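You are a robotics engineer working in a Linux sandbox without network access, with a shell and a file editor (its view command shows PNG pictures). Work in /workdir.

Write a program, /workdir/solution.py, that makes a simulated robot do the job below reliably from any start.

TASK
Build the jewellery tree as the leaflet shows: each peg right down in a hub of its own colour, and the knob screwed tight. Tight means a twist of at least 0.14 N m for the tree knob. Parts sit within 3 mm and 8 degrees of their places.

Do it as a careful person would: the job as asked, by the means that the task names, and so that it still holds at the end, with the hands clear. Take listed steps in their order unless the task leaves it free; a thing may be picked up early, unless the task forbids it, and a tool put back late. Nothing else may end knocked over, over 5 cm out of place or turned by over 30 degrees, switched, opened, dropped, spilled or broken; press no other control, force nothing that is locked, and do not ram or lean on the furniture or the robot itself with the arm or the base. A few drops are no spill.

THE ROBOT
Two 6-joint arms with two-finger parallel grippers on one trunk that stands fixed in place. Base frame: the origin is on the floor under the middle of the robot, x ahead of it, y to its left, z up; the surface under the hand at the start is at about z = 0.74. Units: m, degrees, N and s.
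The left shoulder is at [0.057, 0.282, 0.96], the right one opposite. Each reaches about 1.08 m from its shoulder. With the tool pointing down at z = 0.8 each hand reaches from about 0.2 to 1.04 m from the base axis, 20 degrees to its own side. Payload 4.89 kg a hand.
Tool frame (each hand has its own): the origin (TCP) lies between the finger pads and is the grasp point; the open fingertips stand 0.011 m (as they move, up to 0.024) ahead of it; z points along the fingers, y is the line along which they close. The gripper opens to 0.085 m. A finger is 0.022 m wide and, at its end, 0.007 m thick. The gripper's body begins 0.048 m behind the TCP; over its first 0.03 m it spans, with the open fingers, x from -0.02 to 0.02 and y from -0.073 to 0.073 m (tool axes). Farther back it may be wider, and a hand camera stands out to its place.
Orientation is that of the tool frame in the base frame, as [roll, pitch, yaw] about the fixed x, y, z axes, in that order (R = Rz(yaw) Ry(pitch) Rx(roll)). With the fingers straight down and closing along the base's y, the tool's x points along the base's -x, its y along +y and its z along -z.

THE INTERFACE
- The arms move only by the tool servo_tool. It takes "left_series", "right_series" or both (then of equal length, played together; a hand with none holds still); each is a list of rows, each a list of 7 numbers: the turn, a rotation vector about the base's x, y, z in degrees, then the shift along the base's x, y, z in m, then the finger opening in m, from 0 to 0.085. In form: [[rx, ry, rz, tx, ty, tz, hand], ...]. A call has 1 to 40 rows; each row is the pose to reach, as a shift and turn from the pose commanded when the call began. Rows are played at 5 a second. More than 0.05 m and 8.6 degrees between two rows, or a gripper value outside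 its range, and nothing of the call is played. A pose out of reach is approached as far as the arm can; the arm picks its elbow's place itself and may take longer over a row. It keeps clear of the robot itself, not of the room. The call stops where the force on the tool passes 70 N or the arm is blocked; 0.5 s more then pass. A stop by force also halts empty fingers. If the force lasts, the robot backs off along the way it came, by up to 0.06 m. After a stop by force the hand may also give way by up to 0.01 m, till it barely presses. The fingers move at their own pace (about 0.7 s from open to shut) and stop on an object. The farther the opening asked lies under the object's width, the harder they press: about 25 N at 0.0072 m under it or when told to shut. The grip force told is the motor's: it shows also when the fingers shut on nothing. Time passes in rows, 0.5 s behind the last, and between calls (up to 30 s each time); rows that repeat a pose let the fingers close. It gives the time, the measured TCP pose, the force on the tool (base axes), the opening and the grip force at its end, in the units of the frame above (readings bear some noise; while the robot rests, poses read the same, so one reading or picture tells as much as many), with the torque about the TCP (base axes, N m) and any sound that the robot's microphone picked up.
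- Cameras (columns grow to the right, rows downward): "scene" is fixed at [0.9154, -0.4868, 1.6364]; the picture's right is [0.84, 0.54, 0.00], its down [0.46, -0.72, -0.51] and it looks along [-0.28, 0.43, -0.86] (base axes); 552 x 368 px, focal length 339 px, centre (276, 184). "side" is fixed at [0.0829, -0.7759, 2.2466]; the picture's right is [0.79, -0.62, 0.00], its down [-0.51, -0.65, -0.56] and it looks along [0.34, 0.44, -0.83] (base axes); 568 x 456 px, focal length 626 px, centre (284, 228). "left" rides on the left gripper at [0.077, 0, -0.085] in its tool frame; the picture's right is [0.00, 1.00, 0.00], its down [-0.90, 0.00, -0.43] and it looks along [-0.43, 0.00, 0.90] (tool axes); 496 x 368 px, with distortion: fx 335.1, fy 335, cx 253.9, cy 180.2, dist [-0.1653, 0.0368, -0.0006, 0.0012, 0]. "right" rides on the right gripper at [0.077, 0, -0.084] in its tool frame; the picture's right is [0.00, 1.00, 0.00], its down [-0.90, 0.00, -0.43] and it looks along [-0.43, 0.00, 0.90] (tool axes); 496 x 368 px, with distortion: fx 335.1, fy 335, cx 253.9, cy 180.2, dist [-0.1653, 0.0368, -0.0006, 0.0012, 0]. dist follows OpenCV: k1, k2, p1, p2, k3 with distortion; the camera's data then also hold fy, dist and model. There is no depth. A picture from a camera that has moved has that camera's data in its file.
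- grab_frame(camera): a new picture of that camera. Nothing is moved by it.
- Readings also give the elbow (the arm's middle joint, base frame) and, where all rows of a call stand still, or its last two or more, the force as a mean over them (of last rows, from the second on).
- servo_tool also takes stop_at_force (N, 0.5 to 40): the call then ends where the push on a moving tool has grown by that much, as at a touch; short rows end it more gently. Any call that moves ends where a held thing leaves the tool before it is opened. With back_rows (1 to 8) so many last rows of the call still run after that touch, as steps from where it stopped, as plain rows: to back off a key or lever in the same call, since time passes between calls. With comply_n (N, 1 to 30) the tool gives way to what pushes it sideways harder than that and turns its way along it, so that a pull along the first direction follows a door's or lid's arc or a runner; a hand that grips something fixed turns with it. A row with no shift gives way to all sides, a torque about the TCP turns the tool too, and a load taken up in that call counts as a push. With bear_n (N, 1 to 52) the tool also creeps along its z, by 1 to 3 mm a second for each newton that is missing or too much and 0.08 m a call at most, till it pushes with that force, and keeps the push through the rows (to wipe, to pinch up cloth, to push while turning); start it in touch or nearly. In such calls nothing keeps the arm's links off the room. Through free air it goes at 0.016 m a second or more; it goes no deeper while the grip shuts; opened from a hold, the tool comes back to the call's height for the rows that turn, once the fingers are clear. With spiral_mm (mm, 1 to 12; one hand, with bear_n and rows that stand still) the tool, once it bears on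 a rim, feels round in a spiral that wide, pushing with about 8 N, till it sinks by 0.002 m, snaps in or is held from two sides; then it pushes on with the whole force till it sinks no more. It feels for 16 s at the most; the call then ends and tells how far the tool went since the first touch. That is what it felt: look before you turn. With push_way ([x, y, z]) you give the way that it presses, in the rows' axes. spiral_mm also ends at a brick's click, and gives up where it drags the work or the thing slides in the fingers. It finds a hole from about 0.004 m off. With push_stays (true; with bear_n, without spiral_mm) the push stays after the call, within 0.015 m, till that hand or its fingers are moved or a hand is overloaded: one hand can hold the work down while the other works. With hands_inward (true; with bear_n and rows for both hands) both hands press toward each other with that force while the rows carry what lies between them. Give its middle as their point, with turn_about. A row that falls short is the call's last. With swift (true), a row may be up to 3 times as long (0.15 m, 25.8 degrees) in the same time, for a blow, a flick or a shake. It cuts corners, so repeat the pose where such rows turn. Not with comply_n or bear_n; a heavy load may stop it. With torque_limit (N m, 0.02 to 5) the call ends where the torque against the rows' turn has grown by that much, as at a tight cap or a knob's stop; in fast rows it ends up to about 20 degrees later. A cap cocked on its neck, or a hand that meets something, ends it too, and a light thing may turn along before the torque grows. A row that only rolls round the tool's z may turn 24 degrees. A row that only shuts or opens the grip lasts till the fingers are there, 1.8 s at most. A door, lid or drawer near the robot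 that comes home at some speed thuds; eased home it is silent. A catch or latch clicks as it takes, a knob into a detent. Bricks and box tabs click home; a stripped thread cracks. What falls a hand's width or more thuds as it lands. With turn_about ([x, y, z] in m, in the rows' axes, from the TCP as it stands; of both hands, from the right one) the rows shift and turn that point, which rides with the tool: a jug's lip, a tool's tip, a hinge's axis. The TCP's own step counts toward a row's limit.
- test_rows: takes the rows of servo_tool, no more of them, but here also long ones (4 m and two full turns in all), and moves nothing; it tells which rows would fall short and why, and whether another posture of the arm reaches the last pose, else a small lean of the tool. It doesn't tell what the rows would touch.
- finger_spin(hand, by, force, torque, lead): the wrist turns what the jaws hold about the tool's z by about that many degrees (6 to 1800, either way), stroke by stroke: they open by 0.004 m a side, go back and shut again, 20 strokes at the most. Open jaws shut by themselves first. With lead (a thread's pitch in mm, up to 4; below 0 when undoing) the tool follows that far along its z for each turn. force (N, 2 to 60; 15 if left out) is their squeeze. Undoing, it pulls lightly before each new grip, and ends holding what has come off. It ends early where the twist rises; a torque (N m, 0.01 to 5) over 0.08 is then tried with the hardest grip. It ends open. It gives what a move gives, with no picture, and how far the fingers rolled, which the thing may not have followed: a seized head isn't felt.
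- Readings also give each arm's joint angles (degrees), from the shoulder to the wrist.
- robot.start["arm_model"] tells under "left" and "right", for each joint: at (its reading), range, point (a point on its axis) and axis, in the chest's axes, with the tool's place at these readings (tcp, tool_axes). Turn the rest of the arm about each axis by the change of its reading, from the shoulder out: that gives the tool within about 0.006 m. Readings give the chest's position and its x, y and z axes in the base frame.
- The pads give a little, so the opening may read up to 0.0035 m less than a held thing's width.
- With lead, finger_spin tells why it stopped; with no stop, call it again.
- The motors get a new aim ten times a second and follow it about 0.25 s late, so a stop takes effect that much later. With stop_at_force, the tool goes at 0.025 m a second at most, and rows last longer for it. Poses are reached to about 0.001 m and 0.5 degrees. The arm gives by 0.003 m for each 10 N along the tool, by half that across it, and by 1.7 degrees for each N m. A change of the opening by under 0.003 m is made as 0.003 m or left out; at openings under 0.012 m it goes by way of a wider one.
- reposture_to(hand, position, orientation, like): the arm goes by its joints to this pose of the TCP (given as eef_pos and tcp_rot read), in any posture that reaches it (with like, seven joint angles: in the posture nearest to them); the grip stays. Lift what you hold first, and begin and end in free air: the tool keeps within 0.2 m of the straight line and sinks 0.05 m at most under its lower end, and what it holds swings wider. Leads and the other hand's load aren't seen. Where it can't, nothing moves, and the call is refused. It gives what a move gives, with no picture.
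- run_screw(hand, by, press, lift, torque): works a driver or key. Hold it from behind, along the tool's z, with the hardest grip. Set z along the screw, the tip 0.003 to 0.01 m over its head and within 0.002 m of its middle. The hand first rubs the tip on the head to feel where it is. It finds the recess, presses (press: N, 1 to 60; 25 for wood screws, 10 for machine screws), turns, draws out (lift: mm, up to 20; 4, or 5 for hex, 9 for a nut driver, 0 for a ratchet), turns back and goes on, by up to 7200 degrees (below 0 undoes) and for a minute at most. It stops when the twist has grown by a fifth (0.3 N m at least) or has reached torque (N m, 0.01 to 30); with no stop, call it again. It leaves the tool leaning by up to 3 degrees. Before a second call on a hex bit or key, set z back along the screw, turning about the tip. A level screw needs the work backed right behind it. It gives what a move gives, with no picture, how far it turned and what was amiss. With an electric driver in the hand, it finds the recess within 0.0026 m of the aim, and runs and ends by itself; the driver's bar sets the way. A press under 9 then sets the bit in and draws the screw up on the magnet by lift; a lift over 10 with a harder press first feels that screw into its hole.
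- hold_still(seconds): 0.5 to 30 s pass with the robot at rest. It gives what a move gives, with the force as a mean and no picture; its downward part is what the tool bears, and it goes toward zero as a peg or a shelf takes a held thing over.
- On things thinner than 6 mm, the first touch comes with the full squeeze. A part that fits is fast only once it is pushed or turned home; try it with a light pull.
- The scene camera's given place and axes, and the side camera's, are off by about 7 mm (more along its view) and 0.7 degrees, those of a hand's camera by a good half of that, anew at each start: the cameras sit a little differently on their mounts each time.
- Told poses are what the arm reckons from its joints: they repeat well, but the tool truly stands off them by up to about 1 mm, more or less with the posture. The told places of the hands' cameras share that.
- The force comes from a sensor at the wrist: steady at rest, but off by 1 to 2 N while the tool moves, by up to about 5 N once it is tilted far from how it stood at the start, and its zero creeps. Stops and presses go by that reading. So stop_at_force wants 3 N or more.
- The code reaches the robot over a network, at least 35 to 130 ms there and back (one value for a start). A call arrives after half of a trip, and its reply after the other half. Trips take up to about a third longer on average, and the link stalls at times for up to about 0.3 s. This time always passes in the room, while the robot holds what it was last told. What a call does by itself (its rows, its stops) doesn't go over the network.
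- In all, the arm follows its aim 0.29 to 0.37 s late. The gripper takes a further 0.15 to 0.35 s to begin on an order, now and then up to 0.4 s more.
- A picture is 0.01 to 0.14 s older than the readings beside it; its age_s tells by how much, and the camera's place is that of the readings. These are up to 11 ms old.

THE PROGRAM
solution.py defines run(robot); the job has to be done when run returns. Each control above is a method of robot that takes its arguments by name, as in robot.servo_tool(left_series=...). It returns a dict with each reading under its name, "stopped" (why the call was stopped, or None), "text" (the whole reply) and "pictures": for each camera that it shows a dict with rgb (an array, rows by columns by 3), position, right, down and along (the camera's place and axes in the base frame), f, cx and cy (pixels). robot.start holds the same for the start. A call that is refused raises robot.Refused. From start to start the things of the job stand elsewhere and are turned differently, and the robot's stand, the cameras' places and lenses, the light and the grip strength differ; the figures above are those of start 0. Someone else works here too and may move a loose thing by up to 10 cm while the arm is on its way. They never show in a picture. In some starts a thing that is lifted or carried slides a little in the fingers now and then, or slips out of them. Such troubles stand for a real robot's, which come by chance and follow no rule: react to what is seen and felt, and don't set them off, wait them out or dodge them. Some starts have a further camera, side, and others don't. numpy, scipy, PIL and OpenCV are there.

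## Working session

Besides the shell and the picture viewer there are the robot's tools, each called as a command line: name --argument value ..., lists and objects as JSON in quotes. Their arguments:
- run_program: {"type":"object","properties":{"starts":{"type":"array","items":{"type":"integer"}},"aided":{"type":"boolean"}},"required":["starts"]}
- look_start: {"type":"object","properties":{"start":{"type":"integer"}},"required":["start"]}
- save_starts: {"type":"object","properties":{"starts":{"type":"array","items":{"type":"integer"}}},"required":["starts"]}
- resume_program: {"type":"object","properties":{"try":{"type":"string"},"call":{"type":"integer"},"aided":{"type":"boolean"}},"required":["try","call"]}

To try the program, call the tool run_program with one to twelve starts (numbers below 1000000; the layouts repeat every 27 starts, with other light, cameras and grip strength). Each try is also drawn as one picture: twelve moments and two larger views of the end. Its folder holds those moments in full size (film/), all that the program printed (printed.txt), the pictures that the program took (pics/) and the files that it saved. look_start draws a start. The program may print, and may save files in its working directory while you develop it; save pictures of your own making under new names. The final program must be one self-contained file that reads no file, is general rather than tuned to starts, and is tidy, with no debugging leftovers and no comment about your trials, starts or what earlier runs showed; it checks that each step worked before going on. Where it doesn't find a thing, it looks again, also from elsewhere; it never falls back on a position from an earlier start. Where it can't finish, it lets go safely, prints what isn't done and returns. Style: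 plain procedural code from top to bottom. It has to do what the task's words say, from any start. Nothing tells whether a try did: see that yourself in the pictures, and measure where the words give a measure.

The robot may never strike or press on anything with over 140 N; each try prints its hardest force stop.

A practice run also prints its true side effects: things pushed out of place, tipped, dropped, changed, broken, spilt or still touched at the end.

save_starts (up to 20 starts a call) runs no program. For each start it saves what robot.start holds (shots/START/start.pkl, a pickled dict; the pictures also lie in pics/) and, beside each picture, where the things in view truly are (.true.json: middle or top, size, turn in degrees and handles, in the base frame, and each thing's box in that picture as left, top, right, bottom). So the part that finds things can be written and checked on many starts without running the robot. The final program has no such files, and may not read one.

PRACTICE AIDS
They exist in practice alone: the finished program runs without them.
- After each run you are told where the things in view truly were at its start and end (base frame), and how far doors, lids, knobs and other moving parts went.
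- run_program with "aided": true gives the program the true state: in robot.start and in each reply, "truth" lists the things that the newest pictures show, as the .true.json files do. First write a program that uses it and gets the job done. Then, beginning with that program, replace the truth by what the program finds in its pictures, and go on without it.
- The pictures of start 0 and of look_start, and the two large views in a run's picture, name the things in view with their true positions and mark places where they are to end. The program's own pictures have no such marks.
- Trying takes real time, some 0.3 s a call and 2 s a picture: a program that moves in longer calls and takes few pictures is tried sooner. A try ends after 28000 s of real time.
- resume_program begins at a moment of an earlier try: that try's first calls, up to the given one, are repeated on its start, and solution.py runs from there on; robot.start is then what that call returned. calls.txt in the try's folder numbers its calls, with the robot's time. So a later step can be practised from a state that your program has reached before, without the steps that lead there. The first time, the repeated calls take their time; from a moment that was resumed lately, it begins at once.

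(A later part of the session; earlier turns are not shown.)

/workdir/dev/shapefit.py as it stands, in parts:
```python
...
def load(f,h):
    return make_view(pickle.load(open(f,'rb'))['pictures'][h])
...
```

View /workdir/tmp/a.png

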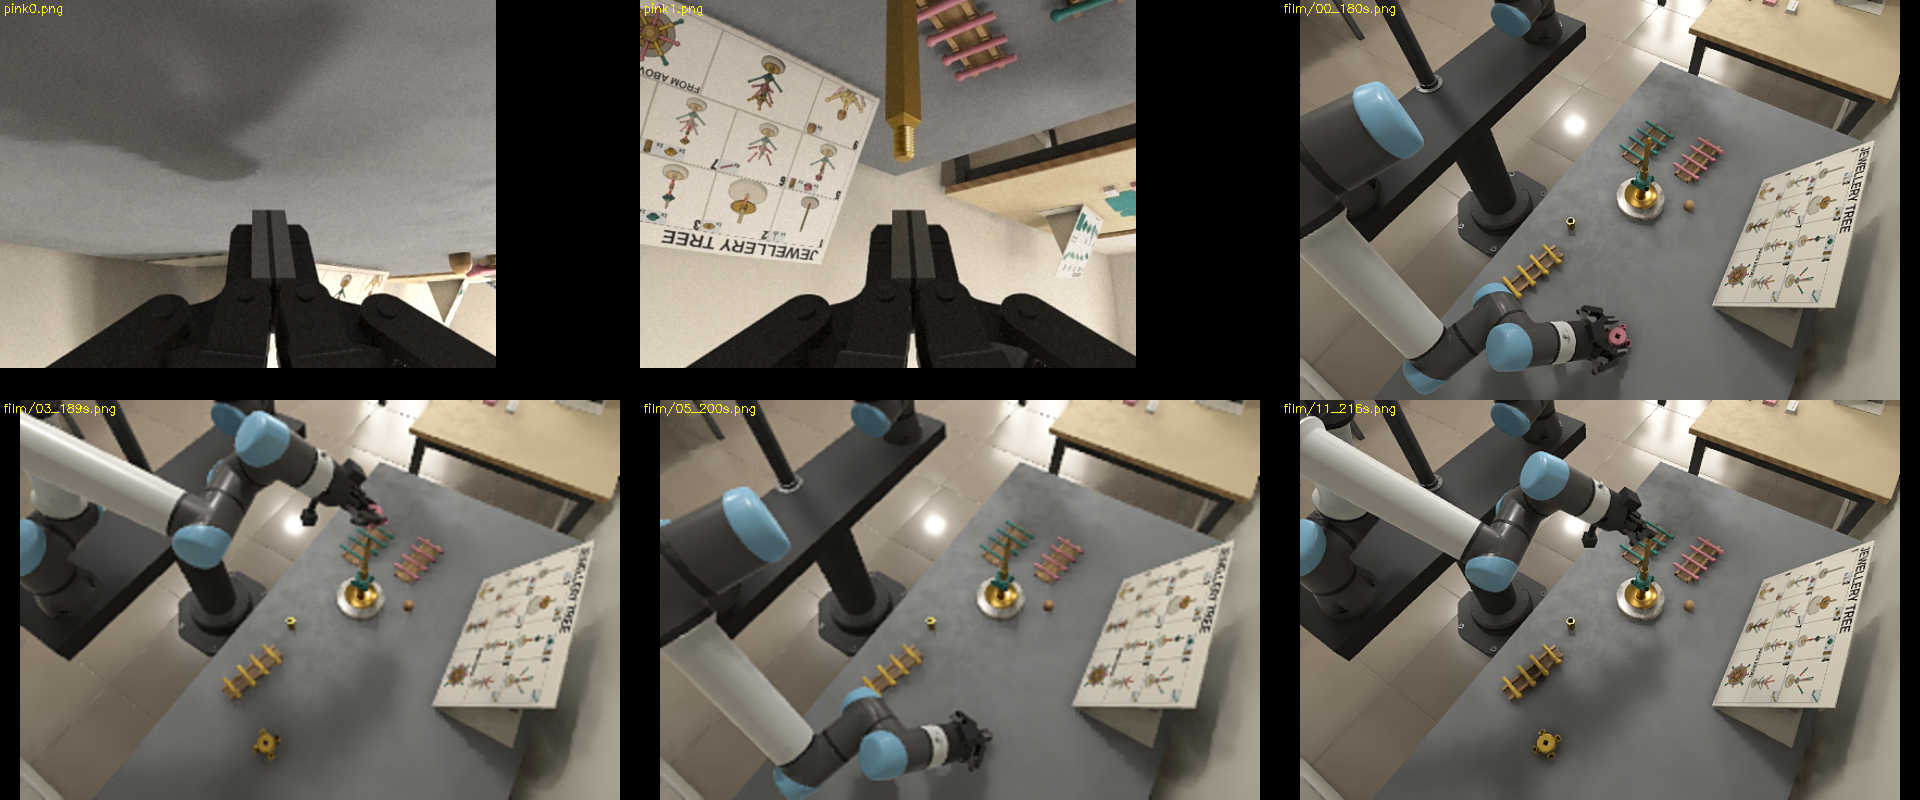

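```bash
cd /workdir; ls; ls dev runs; cat dev/base.py; cat dev/vis.py
```

```text
dev
mont.py
pics
runs
shots
solution.py
start0
tmp
dev:
base.py
e1.py
e2.py
e3.py
e4.py
e5.py
e6.py
e7.py
e8.py
handgrid.py
shapefit.py
shapefit2.py
vis.py

runs:
002_start1
004_start0
005_start0
006_start0
007_start0
008_start0
009_start0
010_start0
011_start0
012_start0
013_start0
014_start0
015_start0
import numpy as np, cv2, pickle, math
from scipy.spatial.transform import Rotation as Rot, Slerp

S = {}
def pose(h):
    return S[h]['p'].copy(), S[h]['R'].copy()
def meas(r,h):
    return np.array(r[h+'_eef_pos']), Rot.from_euler('xyz', r[h+'_tcp_rot'], degrees=True).as_matrix()
def init(robot):
    S['robot']=robot; S['r']=robot.start; S['n']=0
    for h in ('left','right'):
        p,R=meas(robot.start,h); S[h]=dict(p=p,R=R,g=min(0.085,robot.start[h+'_finger_gap']))
def rows_to(h,p,R,g,step=0.04,turn=8.0):
    p0,R0=pose(h)
    rv=Rot.from_matrix(R@R0.T).as_rotvec(degrees=True); d=np.asarray(p)-p0
    n=int(max(1,math.ceil(np.linalg.norm(d)/step),math.ceil(np.linalg.norm(rv)/turn)))
    return [list(rv*k/n)+list(d*k/n)+[g] for k in range(1,n+1)]
def move(h,p=None,R=None,g=None,step=0.04,turn=8.0,hold=0,**kw):
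    p=S[h]['p'] if p is None else np.asarray(p,float); R=S[h]['R'] if R is None else R; g=S[h]['g'] if g is None else g
    rows=rows_to(h,p,R,g,step,turn); rows+= [rows[-1]]*hold
    r=S['robot'].servo_tool(**{h+'_series':[[float(x) for x in q] for q in rows]},**kw)
    S['r']=r; S[h].update(p=p,R=R,g=g)
    if r['stopped'] or np.linalg.norm(meas(r,h)[0]-p)>0.02:
        S[h]['p'],S[h]['R']=meas(r,h)
    return r
def down(yaw=0,pitch=0):
    # pitch>0 : the fingers lean away from the camera side
    return Rot.from_euler('z',yaw,degrees=True).as_matrix()@Rot.from_euler('y',-pitch,degrees=True).as_matrix()@np.diag([-1.,1,-1])
def snap(h,name):
    r=S['robot'].grab_frame(camera=h)
    pic=r['pictures'][h]
    cv2.imwrite(name+'.png',pic['rgb'][:,:,::-1]); pickle.dump(r,open(name+'.pkl','wb'))
    return r
def look_at(h,target,dist,yaw,pitch,up=0.0):
    R=down(yaw,pitch); along=R@np.array([-0.43,0,0.903]); dn=R@np.array([-0.903,0,-0.43])
    d=along-up*dn; d/=np.linalg.norm(d)
    c=np.asarray(target)-dist*d
    return c-R@np.array([0.077,0,-0.085]),R
def rep(tag,h='right',names=()):
    r=S['r']; t=r.get('truth',[]); t=t['things'] if isinstance(t,dict) else t
    extra=[l for l in r['text'].split('\n') if not l.startswith(('left_','right_','chest','time_s','left joints','right joints','truth'))]
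    print(tag,r[h+'_eef_pos'],'F',r.get(h+'_mean force',r[h+'_ft_force']),'M',r[h+'_wrist_torque'],'g',r[h+'_finger_gap'],r[h+'_grasp_force'],[(x['centre'],x['yaw'],x['tilt']) for x in t if any(n in x['name'] for n in names)],extra or '')
def hd(yaw): return np.array([math.cos(math.radians(yaw)),math.sin(math.radians(yaw)),0])
Zu=np.array([0,0,1.])
def fr(R,p):
    T=np.eye(4); T[:3,:3]=R; T[:3,3]=p; return T
def pegframe(tip,az,el,roll=0):
    d=hd(az)*math.cos(math.radians(el))+Zu*math.sin(math.radians(el)); y=-np.cross(Zu,hd(az)); x=np.cross(y,d)
    return fr(np.c_[x,y,d]@Rot.from_euler('z',roll,degrees=True).as_matrix(),tip)
import math
import cv2
import numpy as np
from scipy.ndimage import map_coordinates
from scipy.spatial.transform import Rotation

X, Y, Z = np.eye(3)
norm = np.linalg.norm

def unit(v):
    v = np.asarray(v, float)
    return v / np.maximum(norm(v, axis=-1, keepdims=True), 1e-12)

def turn(axis, degrees):
    return Rotation.from_rotvec(np.asarray(axis, float) * degrees, degrees=True).as_matrix()

def frame(R=np.eye(3), p=(0, 0, 0)):
    T = np.eye(4)
    T[:3, :3], T[:3, 3] = R, p
    return T

def nudge(x):
    return frame(turn(x[3:6], 1), x[:3])

def inverse(T):
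    return frame(T[:3, :3].T, -T[:3, :3].T @ T[:3, 3])

def apply(T, P):
    return np.asarray(P) @ T[:3, :3].T + T[:3, 3]

def across(axis):
    u = unit(np.cross(axis, X if abs(axis[0]) < 0.8 else Y))
    return u, np.cross(axis, u)

def make_view(pic):
    axes = np.array([pic['right'], pic['down'], pic['along']], float).T
    rgb = np.asarray(pic['rgb'], np.float32)
    return dict(told=frame(Rotation.from_matrix(axes).as_matrix(), pic['position']), rgb=rgb,
                smooth=cv2.GaussianBlur(rgb, (0, 0), 0.6),
                K=np.array([[pic['f'], 0, pic['cx']], [0, pic.get('fy', pic['f']), pic['cy']], [0, 0, 1.0]]),
                dist=np.array(pic.get('dist', np.zeros(5)), float))

def pixels(view, P):
    z = np.maximum(P[..., 2], 1e-3)
    x, y = np.clip(P[..., 0] / z, -1.5, 1.5), np.clip(P[..., 1] / z, -1.5, 1.5)
    k1, k2, p1, p2, k3 = view['dist']
    r2 = x * x + y * y
    g = 1 + r2 * (k1 + r2 * (k2 + r2 * k3))
    K = view['K']
    return np.stack([K[0, 0] * (x * g + 2 * p1 * x * y + p2 * (r2 + 2 * x * x)) + K[0, 2],
                     K[1, 1] * (y * g + p1 * (r2 + 2 * y * y) + 2 * p2 * x * y) + K[1, 2]], -1)

def rays(view, uv):
    uv = np.asarray(uv, float).reshape(-1, 1, 2)
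    xy = cv2.undistortPointsIter(uv, view['K'], view['dist'], None, None, (3, 20, 1e-6)).reshape(-1, 2)
    return unit(np.c_[xy, np.ones(len(xy))])

def sample(image, uv):
    flat = np.ascontiguousarray(uv.reshape(-1, 2)[:, ::-1].T)
    if image.ndim == 2:
        return map_coordinates(image, flat, order=1, mode='nearest').reshape(uv.shape[:-1])
    return np.stack([sample(image[..., k], uv) for k in range(image.shape[2])], -1)

def cone(a, b, ra, rb=None, rims=(1, 1), sides=1):
    return dict(kind='cone', a=np.array(a, float), b=np.array(b, float), ra=ra, rb=ra if rb is None else rb, rims=rims, sides=sides)
def ball(c, r):
    return dict(kind='ball', a=np.array(c, float), ra=r)
def block(T, half):
    return dict(kind='block', T=T, half=np.array(half, float))
def ring(c, axis, r):
    return dict(kind='ring', a=np.array(c, float), axis=np.array(axis, float), ra=r)
def line(a, b, n=8):
    return dict(kind='line', a=np.array(a, float), b=np.array(b, float), n=n)

def depth(solids, eye, dirs, shrink=0.0):
    best = np.full(len(dirs), np.inf)
    with np.errstate(divide='ignore', invalid='ignore'):
        for s in solids:
            if s['kind'] == 'ball':
                o = s['a'] - eye
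                m = dirs @ o
                t = m - np.sqrt(m * m - o @ o + (s['ra'] - shrink) ** 2)
            elif s['kind'] == 'block':
                o, d = apply(inverse(s['T']), eye), dirs @ s['T'][:3, :3]
                t1, t2 = (shrink - s['half'] - o) / d, (s['half'] - shrink - o) / d
                t, far = np.minimum(t1, t2).max(1), np.maximum(t1, t2).min(1)
                t = np.where(t < far, t, np.nan)
            elif s['kind'] == 'cone':
                length = norm(s['b'] - s['a'])
                w = (s['b'] - s['a']) / length
                k = (s['rb'] - s['ra']) / length
                o = eye - s['a']
                oz, dz = o @ w, dirs @ w
                r0 = s['ra'] - shrink + k * oz
                A = 1 - dz * dz * (1 + k * k)
                B = dirs @ o - oz * dz - r0 * k * dz
                C = o @ o - oz * oz - r0 * r0
                root = np.sqrt(B * B - A * C)
                t = np.full(len(dirs), np.nan)
                for q in ((-B - root) / A, (-B + root) / A):
                    h = oz + q * dz
                    t = np.fmin(t, np.where((h > shrink) & (h < length - shrink), q, np.nan))
                for h in (shrink, length - shrink):
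                    q = (h - oz) / dz
                    t = np.fmin(t, np.where(A * q * q + 2 * B * q + C < 0, q, np.nan))
            else:
                continue
            best = np.fmin(best, np.where(t > 0, t, np.nan))
    return best

def contours(solids, eye):
    P, T = [], []
    def circle(c, axis, r, size):
        u, v = across(axis)
        a = np.linspace(0, 2 * np.pi, 24 if size < 0.0095 else 48 if size < 0.03 else 96, endpoint=False)[:, None]
        P.append(c + r * (np.cos(a) * u + np.sin(a) * v))
        T.append(np.cos(a) * v - np.sin(a) * u)
    def segment(a, b, n):
        P.append(a + (b - a) * ((np.arange(n) + 0.5) / n)[:, None])
        T.append(np.tile(unit(b - a), (n, 1)))
    for s in solids:
        if s['kind'] == 'ring':
            circle(s['a'], s['axis'], s['ra'], s['ra'])
        elif s['kind'] == 'line':
            segment(s['a'], s['b'], s['n'])
        elif s['kind'] == 'ball':
            o = eye - s['a']
            q = s['ra'] ** 2 / (o @ o)
            circle(s['a'] + o * q, unit(o), s['ra'] * math.sqrt(max(1 - q, 0)), s['ra'])
        elif s['kind'] == 'cone':
            length = norm(s['b'] - s['a'])
            w = (s['b'] - s['a']) / length
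            for c, r, shown in zip((s['a'], s['b']), (s['ra'], s['rb']), s['rims']):
                if shown:
                    circle(c, w, r, r)
            if s['sides']:
                o = eye - s['a']
                radial = o - (o @ w) * w
                cos = np.clip((s['ra'] + (s['rb'] - s['ra']) * (o @ w) / length) / max(norm(radial), 1e-9), -1, 1)
                u = unit(radial)
                for sign in (1, -1):
                    n = cos * u + sign * math.sqrt(1 - cos * cos) * np.cross(w, u)
                    segment(s['a'] + s['ra'] * n, s['b'] + s['rb'] * n, s['sides'])
    return np.concatenate(P), np.concatenate(T)

def outline(view, solids, T, hidden_by=()):
    """T: object -> camera"""
    eye = inverse(T)[:3, 3]
    P, tangent = contours(solids, eye)
    C = apply(T, P)
    uv = pixels(view, C)
    t = unit(pixels(view, apply(T, P + 1e-4 * tangent)) - uv)
    n = np.c_[t[:, 1], -t[:, 0]]
    far = norm(C, axis=1)
    rows, cols = view['rgb'].shape[:2]
    ok = (C[:, 2] > 0.02) & (uv > 4).all(1) & (uv < [cols - 5, rows - 5]).all(1)
    ok &= depth(solids, eye, unit(P - eye), 0.0001) > far - 0.001
    sides = [rays(view, uv + k * n) for k in (2.0, -2.0)]
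    plus, minus = (np.isfinite(depth(solids, eye, d @ T[:3, :3])) for d in sides)
    for others, U in hidden_by:
        for d in sides:
            ok &= depth(others, inverse(U)[:3, 3], d @ U[:3, :3]) > far
    n[plus & ~minus] *= -1
    return dict(P=P[ok], uv=uv[ok], n=n[ok], outer=(plus != minus)[ok], ok=ok)

def find_edges(view, line_, reach):
    uv, n = line_['uv'], line_['n']
    t = np.c_[-n[:, 1], n[:, 0]]
    s = np.arange(-reach - 1, reach + 1.01, 0.25)
    grid = uv[:, None, None] + s[None, :, None, None] * n[:, None, None] + np.array([-1., 0, 1])[None, None, :, None] * t[:, None, None]
    profile = sample(view['smooth'], grid).mean(2)
    g = profile[:, 6:] - profile[:, :-6]
    s = s[3:-3]
    grey = g.mean(2)
    power = np.sqrt(grey ** 2 + 2.0 * ((g - grey[..., None]) ** 2).sum(2))
    peak = (power[:, 1:-1] >= power[:, :-2]) & (power[:, 1:-1] > power[:, 2:])
    k = 1 + np.argmax(peak * power[:, 1:-1] * np.exp(-0.5 * (s[1:-1] / reach) ** 2), 1)
    i = np.arange(len(k))
    a, b, c = power[i, k - 1], power[i, k], power[i, k + 1]
    offset = s[k] + 0.125 * np.clip((a - c) / np.minimum(a - 2 * b + c, -1e-6), -1, 1)
    return offset, b * peak[i, k - 1]
```

```bash
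cd /workdir; cat dev/shapefit2.py; cat dev/e8.py; cat mont.py
```

```text
import shapefit as sf
from shapefit import *
q.update(pickle.load(open('/workdir/tmp/q.pkl','rb'))); q0=dict(q)
def hub(q,off):
    R,H,ch,cv,r0,z0,el,L,ro,ri,hole,bc=[q[k] for k in 'hR hH hch hcv sr sz sel sL sro sri hole hbc'.split()]
    S=[cone([0,0,0],[0,0,bc],R-bc,R,rims=(1,0),sides=0),cone([0,0,bc],[0,0,H-cv],R,sides=8),cone([0,0,H-cv],[0,0,H],R,R-ch,rims=(0,1),sides=0)]
    for k in range(4):
        Rz=turn(Z,off+90*k); d=Rz@[math.cos(math.radians(el)),0,math.sin(math.radians(el))]; m=Rz@[r0,0,z0]
        S+=[cone(m-L*d,m,ro,rims=(0,1),sides=8),ring(m,d,ri)]
        Rz=turn(Z,90*k); S.append(line(Rz@[hole/2,-hole*.42,H],Rz@[hole/2,hole*.42,H]))
    return S
q['hbc']=.003; q['sL']=.016
add('phub',lambda q:hub(q,0),.854,-.336,5,['phub0','phub1','phub2','spacer0','spacer1'])
add('sp',spacer,.838,-.265,0,['spacer0','spacer1','spacer2','phub0','phub1','phub2'])
add('dish',dish,.572,0,0,['dish0','dish1','dish2'])
add('foot',foot,.712,.017,2,['foot0','rod0','rod1','rod2','rod3','rod4','dish1'])
add('yp',lambda q:peg(q,q['Ly']),0,0,0,['ypeg0','ypeg1','ypeg2'],z=.759,lying=True)
q.update(q0); q['sL']=.016
def hit(v,h,uv,z):
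    T=v['told']@nudge([q[f'{h}{k}'] for k in range(6)]); d=T[:3,:3]@rays(v,[495-uv[0],367-uv[1]])[0]; return T[:3,3]+d*(z-T[2,3])/d[2]
p=hit(load(D+'yhub0.pkl','right'),'r',(270,231),.774); print(p)
add('yhub',lambda q:hub(q,45),p[0],p[1],13,['yhub0','yhub1','yhub2'])
p=hit(load(D+'rod3.pkl','right'),'r',(196,198),.757); print(p)
add('knob',knob,p[0],p[1],0,['rod3','rod4','foot0'])
objs['knob'][2].extend([(load(D+v+'.pkl','left'),'l',v) for v in ('knob0','knob1')])
names=sorted({vn for o in objs.values() for _,_,vn in o[2]}); ids={}
for o in objs.values():
    for v,h,vn in o[2]: v['name']=vn
for vn in names:
    for k in 'abc': q[vn+'_'+k]=0.
sf.toc=lambda q,name,v,h: inverse(frame(p=[0.3*q[v['name']+'_'+k] for k in 'abc'])@v['told']@nudge([q[f'{h}{k}'] for k in range(6)]))@place(q,name)
he=[f'r{k}' for k in range(6)]; ps=[n+k for n in objs for k in 'xyw']+['ypz']; pv=[vn+'_'+k for vn in names for k in 'abc']
for r in (16,10,6): solve(['yhubx','yhuby','yhubw','l0','l1','l2'],r,2)
sh='hR hch hcv hbc sr sz sel sro sri hole pR pri dz db dri a fH fR sh top st gr gb Ly hH pH dH dR kH kR kz kb'.split()
solve(he+ps+['l0','l1','l2']+sh,3,2); sd=solve(he+ps+sh+pv+['l0','l1','l2','table'],2,5)
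for k in sd:
    if '_' not in k: print(k, round(q[k]*(1 if k[-1]=='w' or k=='sel' or k[1:] in('3','4','5') else 1000),2),end='; ')
print({vn:[round(300*q[vn+'_'+k],1) for k in 'abc'] for vn in names})
for k in ('sp','dish','foot','yp'): objs.pop(k)
draw('/workdir/tmp/a.png')
def run(robot):
    init(robot)
    h='right'; N=('foot',)
    move('left',[0.55,0.4,1.1],down(0))
    rod=np.array([0.7114,0.0173,1.008]); seat=0.893
    for name,xy,w,w2,gap,zc,H in (('pink',(0.8707,-0.3242),54,47.4,0.04,0.014,0.034),('sp',(0.597,-0.155),0,10,0.021,0.010,0.036),('yel',(0.7273,-0.4342),13.1,2.4,0.04,0.014,0.034)):
        c=np.array([0.011,0,0.0215 if gap>0.03 else 0.0235])
        R=down(w,45); g=np.array([*xy,0.741+zc])-R@c
        move(h,[*g[:2],1.06],R,g=gap+0.02); move(h,g+0.02*Zu); move(h,g,step=0.007,hold=1)
        move(h,g=0.0,hold=4); rep(name+' grip'); snap(h,name+'0')
        move(h,g+0.29*Zu); rep('lifted')
        R=down(w2,45); g=rod+zc*Zu-R@c
        move(h,g+0.025*Zu,R); move(h,g+0.004*Zu,hold=2); snap(h,name+'1')
        F0=np.array(S['r']['right_mean force']); off=np.zeros(3)
        for d in (0.012,0.015,0.017,0.019,0.022,0.03,0.06,0.1,0.14,0.18,0.22):
            if d>1.008-seat-0.004: break
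            move(h,g+off-d*Zu,step=0.006,hold=3); F=np.array(S['r']['right_mean force'])-F0
            off[:2]+=F[:2]/5000
            if F[2]>18: return
        move(h,g+off-(1.008-seat-0.004)*Zu,step=0.008,hold=1)
        move(h,g+off-(1.008-seat+0.004)*Zu,step=0.001,hold=1,stop_at_force=6); seat=S['r']['right_eef_pos'][2]-(g[2]-1.008); print('seat',seat); seat+=H
        move(h,g=gap+0.02,hold=3)
        move(h,S[h]['p']-0.06*hd(w2)+0.02*Zu,hold=1); snap(h,name+'2')
        move(h,[*S[h]['p'][:2],1.07])
import sys,cv2,numpy as np
def mont(files,out,cols=3,scale=1.0,labels=None):
    ims=[cv2.imread(f) if isinstance(f,str) else f for f in files]
    ims=[cv2.resize(i,None,fx=scale,fy=scale,interpolation=cv2.INTER_CUBIC if scale>1 else cv2.INTER_AREA) for i in ims]
    h=max(i.shape[0] for i in ims);w=max(i.shape[1] for i in ims)
    rows=(len(ims)+cols-1)//cols
    M=np.zeros((rows*h,cols*w,3),np.uint8)
    for k,i in enumerate(ims):
        i=i.copy()
        l=labels[k] if labels else (files[k][-28:] if isinstance(files[k],str) else str(k))
        cv2.putText(i,str(l),(3,12),0,0.4,(0,255,255),1)
        M[k//cols*h:k//cols*h+i.shape[0],k%cols*w:k%cols*w+i.shape[1]]=i
    cv2.imwrite(out,M)
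if __name__=='__main__':
    mont(sys.argv[4:],sys.argv[1],int(sys.argv[2]),float(sys.argv[3]))
```

```bash
cd /workdir; cat dev/shapefit.py; ls shots/0 shots/0/pics; python3 -c "
import json;print(json.dumps(json.load(open('shots/0/pics/000_scene.true.json')))[:3000])"; python3 mont.py tmp/s0.png 2 1.5 start0/pics/000_scene.png start0/pics/000_side.png start0/pics/000_left.png start0/pics/000_right.png
```

```text
import sys,pickle; sys.path.insert(0,'/workdir/dev'); sys.path.insert(0,'/workdir')
from vis import *
from mont import mont
def load(f,h):
    return make_view(pickle.load(open(f,'rb'))['pictures'][h])
def hub(q,off):
    R,H,ch,cv,r0,z0,el,L,ro,ri,hole=[q[k] for k in 'hR hH hch hcv sr sz sel sL sro sri hole'.split()]
    S=[cone([0,0,0],[0,0,H-cv],R,sides=8),cone([0,0,H-cv],[0,0,H],R,R-ch,rims=(0,1),sides=0)]
    for k in range(4):
        Rz=turn(Z,off+90*k); d=Rz@[math.cos(math.radians(el)),0,math.sin(math.radians(el))]; m=Rz@[r0,0,z0]
        S+=[cone(m-L*d,m,ro,rims=(0,1),sides=8),ring(m,d,ri)]
        Rz=turn(Z,90*k); S.append(line(Rz@[hole/2,-hole*.42,H],Rz@[hole/2,hole*.42,H]))
    return S
def spacer(q): return [cone([0,0,0],[0,0,q['pH']-.0007],q['pR'],rims=(1,0),sides=16),cone([0,0,q['pH']-.0007],[0,0,q['pH']],q['pR'],q['pR']-.0007,rims=(0,0),sides=0),ring([0,0,q['pH']-.0004],Z,q['pR']-.0002),ring([0,0,q['pH']-.0003],Z,q['pri'])]
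def dish(q): return [cone([0,0,q['dz']-.001],[0,0,q['dz']],q['dR'],rims=(0,1),sides=0),cone([0,0,q['dz']],[0,0,q['dH']],q['db'],rims=(0,1),sides=6),ring([0,0,q['dH']],Z,q['dri'])]
def foot(q):
    a=q['a']/2; S=[cone([0,0,0],[0,0,q['fH']],q['fR'],sides=4),block(frame(p=[0,0,q['sh']/2]),[a,a,q['sh']/2]),cone([0,0,q['sh']],[0,0,q['top']-.0005],q['st'],rims=(0,1),sides=8)]
    for k in range(4):
        Rz=turn(Z,90*k); S+=[line(Rz@[a,a,.03],Rz@[a,a,q['sh']],80),line(Rz@[a,-a,q['sh']],Rz@[a,a,q['sh']],5)]
    return S
def peg(q,L): return [cone([0,0,0],[0,0,L-q['gb']],q['gr'],rims=(1,0),sides=30),ball([0,0,L-q['gb']],q['gb'])]
def knob(q): return [cone([0,0,0],[0,0,q['kH']],q['kR'],rims=(1,0),sides=8),ball([0,0,q['kz']],q['kb'])]
q=dict(hR=.021,hH=.034,hch=.003,hcv=.003,sr=.030,sz=.020,sel=30,sL=.02,sro=.0075,sri=.005,hole=.0112,pH=.036,pR=.0103,pri=.0078,dz=.01,dR=.046,dH=.024,db=.0115,dri=.0075,
 a=.01,fH=.02,fR=.068,sh=.252,top=.268,st=.004,gr=.0045,gb=.007,kH=.016,kR=.0145,kz=.015,kb=.014,Ly=.07,Lt=.11)
for h in 'rl':
    for k in range(6): q[f'{h}{k}']=0.
D='/workdir/runs/005_start0/'
objs={}
def add(name,build,x,y,yaw,views,z=0.74,lying=False,h='right'):
    q[name+'x'],q[name+'y'],q[name+'w'],q[name+'z']=x,y,yaw,z
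    objs[name]=(build,lying,[(load(D+v+'.pkl',h),h[0],v) for v in views])
def place(q,name):
    R=turn(Z,q[name+'w'])
    if objs[name][1]: R=R@turn(Y,90)
    return frame(R,[q[name+'x'],q[name+'y'],q[name+'z'] if objs[name][1] else q['table']])
q['table']=.74
def toc(q,name,v,h): return inverse(v['told']@nudge([q[f'{h}{k}'] for k in range(6)]))@place(q,name)
def draw(out):
    ims=[]
    for name,(b,_,vs) in objs.items():
        for v,h,vn in vs:
            o=outline(v,b(q),toc(q,name,v,h)); im=cv2.resize(v['rgb'][:,:,::-1].astype(np.uint8),None,fx=3,fy=3,interpolation=cv2.INTER_CUBIC)
            for p,ou in zip(o['uv'],o['outer']): cv2.circle(im,(int(p[0]*3+1.5),int(p[1]*3+1.5)),1,(0,255,0) if ou else (255,0,0),-1)
            c=(o['uv'].min(0)+o['uv'].max(0))/2*3; r=int(max(np.ptp(o['uv'],axis=0))*1.5+30)
            ims.append(cv2.resize(cv2.getRectSubPix(im,(2*r,2*r),tuple(c))[::-1,::-1],(330,330),interpolation=cv2.INTER_AREA))
    mont(ims,out,6)
def solve(free,reach,it=3):
    for _ in range(it):
        obs=[]
        for name,(b,_,vs) in objs.items():
            for v,h,vn in vs:
                o=outline(v,b(q),toc(q,name,v,h)); off,pw=find_edges(v,o,reach)
                obs.append((name,b,v,h,o,off,np.clip((pw-4)/12,0,1)))
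        def res(q):
            out=[]
            for name,b,v,h,o,off,w in obs:
                T=toc(q,name,v,h); P,_=contours(b(q),inverse(T)[:3,3])
                out.append(((pixels(v,apply(T,P[o['ok']]))-o['uv'])*o['n']).sum(1)-off)
            return np.concatenate(out)
        sc=np.array([1. if k[-1]=='w' or k=='sel' or k[1:] in('3','4','5') else .001 for k in free])
        r0=res(q); J=np.array([(res({**q,k:q[k]+s*.005})-r0)/.005 for k,s in zip(free,sc)]).T
        w0=np.concatenate([o[-1] for o in obs]); dx=np.zeros(len(free))
        for _ in range(10):
            r=r0+J@dx; w=w0/(1+(r/(.2*reach))**2)
            H=J.T@(J*w[:,None])+np.eye(len(free))*.3; dx=-np.linalg.solve(H,J.T@(w*r0))
        for k,s,d in zip(free,sc,dx): q[k]+=s*d
    print('reach',reach,'median',np.median(abs(r[w0>.5])))
    return dict(zip(free,np.sqrt(np.diag(np.linalg.inv(H)))*.3))
if __name__=='__main__':
    add('phub',lambda q:hub(q,0),.854,-.336,5,['phub0','phub1','phub2','spacer0','spacer1'])
    add('sp',spacer,.838,-.265,0,['spacer0','spacer1','spacer2','phub0','phub1','phub2'])
    add('dish',dish,.572,0,0,['dish0','dish1','dish2'])
    add('foot',foot,.712,.017,2,['foot0','rod0','rod1','rod2','rod3','rod4','dish1'])
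    add('yp',lambda q:peg(q,q['Ly']),.606-.035*math.cos(math.radians(-13)),-.255-.035*math.sin(math.radians(-13)),-13,['ypeg0','ypeg1','ypeg2'],z=.759,lying=True)
    he=[f'r{k}' for k in range(6)]
    ps=[n+k for n in objs for k in 'xyw']+['ypz']
    solve(he[:3],12); solve(he,10); solve(he,7); solve(he+ps,5)
    sh='hR hch hcv sr sz sel sro sri hole pR pri dz db dri a fH fR sh top st gr gb Ly hH pH dH dR'.split()
    solve(he+ps+sh[:-4],4); solve(he+ps+sh[:-4],3);  sd=solve(he+ps+sh+['table'],2,5)
    for k in sd: print(k, round(q[k]*(1 if k[-1]=='w' or k=='sel' or k[1:] in('3','4','5') else 1000),2),'+-',round(sd[k],2),end='; ')
    draw('/workdir/tmp/a.png'); pickle.dump(q,open('/workdir/tmp/q.pkl','wb'))
shots/0:
pics
start.pkl

shots/0/pics:
000_left.json
000_left.png
000_left.true.json
000_right.json
000_right.png
000_right.true.json
000_scene.json
000_scene.png
000_scene.true.json
000_side.json
000_side.png
000_side.true.json
{"time_s": 0.0, "things": [{"name": "marble tree foot", "centre": [0.712, 0.017, 0.874], "size": [0.136, 0.136, 0.268], "yaw": 2.0, "tilt": 0, "foot_top_z": [0.74, 1.008], "box": [291, 126, 336, 204]}, {"name": "ring dish", "centre": [0.572, 0.0, 0.752], "size": [0.092, 0.092, 0.024], "yaw": 99.0, "tilt": 0, "foot_top_z": [0.74, 0.764], "box": [257, 155, 286, 179]}, {"name": "brass spacer", "centre": [0.838, -0.265, 0.758], "size": [0.021, 0.02, 0.036], "yaw": -9.0, "tilt": 0, "foot_top_z": [0.74, 0.776], "box": [297, 276, 306, 288]}, {"name": "teal tree peg", "centre": [0.638, 0.267, 0.759], "size": [0.014, 0.014, 0.11], "yaw": -98.0, "tilt": 90, "foot_top_z": [0.751, 0.767], "box": [318, 111, 345, 129]}, {"name": "teal tree peg", "centre": [0.632, 0.223, 0.759], "size": [0.014, 0.014, 0.11], "yaw": -98.0, "tilt": 90, "foot_top_z": [0.751,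 0.767], "box": [310, 118, 337, 136]}, {"name": "teal tree peg", "centre": [0.626, 0.184, 0.759], "size": [0.014, 0.014, 0.11], "yaw": -98.0, "tilt": 90, "foot_top_z": [0.751, 0.767], "box": [302, 124, 330, 143]}, {"name": "teal tree peg", "centre": [0.62, 0.14, 0.759], "size": [0.014, 0.014, 0.11], "yaw": -98.0, "tilt": 90, "foot_top_z": [0.751, 0.767], "box": [294, 132, 321, 151]}, {"name": "teal tree hub", "centre": [0.745, -0.109, 0.757], "size": [0.054, 0.054, 0.034], "yaw": 119.0, "tilt": 0, "foot_top_z": [0.74, 0.774], "box": [292, 210, 311, 228]}, {"name": "brass spacer", "centre": [0.597, -0.156, 0.758], "size": [0.021, 0.02, 0.036], "yaw": -48.0, "tilt": 0, "foot_top_z": [0.74, 0.776], "box": [245, 200, 253, 212]}, {"name": "pink tree peg", "centre": [0.799, 0.293, 0.759], "size": [0.014, 0.014, 0.09], "yaw": -99.0, "tilt": 90, "foot_top_z": [0.751, 0.767], "box": [366, 126, 390, 142]}, {"name": "pink tree peg", "centre": [0.793, 0.251, 0.759], "size": [0.014, 0.014, 0.09], "yaw": -99.0, "tilt": 90, "foot_top_z": [0.751, 0.767], "box": [358, 134, 383, 150]}, {"name": "pink tree peg", "centre": [0.786, 0.207, 0.759], "size": [0.014, 0.014, 0.09], "yaw": -99.0, "tilt": 90, "foot_top_z": [0.751, 0.767], "box": [351, 141, 375, 158]}, {"name": "pink tree peg", "centre": [0.78, 0.166, 0.759], "size": [0.014, 0.014, 0.09], "yaw": -99.0, "tilt": 90, "foot_top_z": [0.751, 0.767], "box": [343, 149, 368, 167]}, {"name": "pink tree hub", "centre": [0.854, -0.336, 0.757], "size": [0.068, 0.068, 0.034], "yaw": -85.0, "tilt": 0, "foot_top_z": [0.74, 0.774], "box": [279, 298, 305, 324]}, {"name": "brass spacer", "centre": [0.888, -0.206, 0.758], "size": [0.021, 0.02, 0.036], "yaw": 10.0, "tilt": 0, "foot_top_z": [0.74, 0.776], "box": [324, 268, 334, 280]}, {"name": "yellow tree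 peg", "centre": [0.606, -0.255, 0.759], "size": [0.014, 0.014, 0.07], "yaw": -103.0, "tilt": 90, "foot_top_z": [0.751, 0.767], "box": [223, 225, 241, 244]}]}
```

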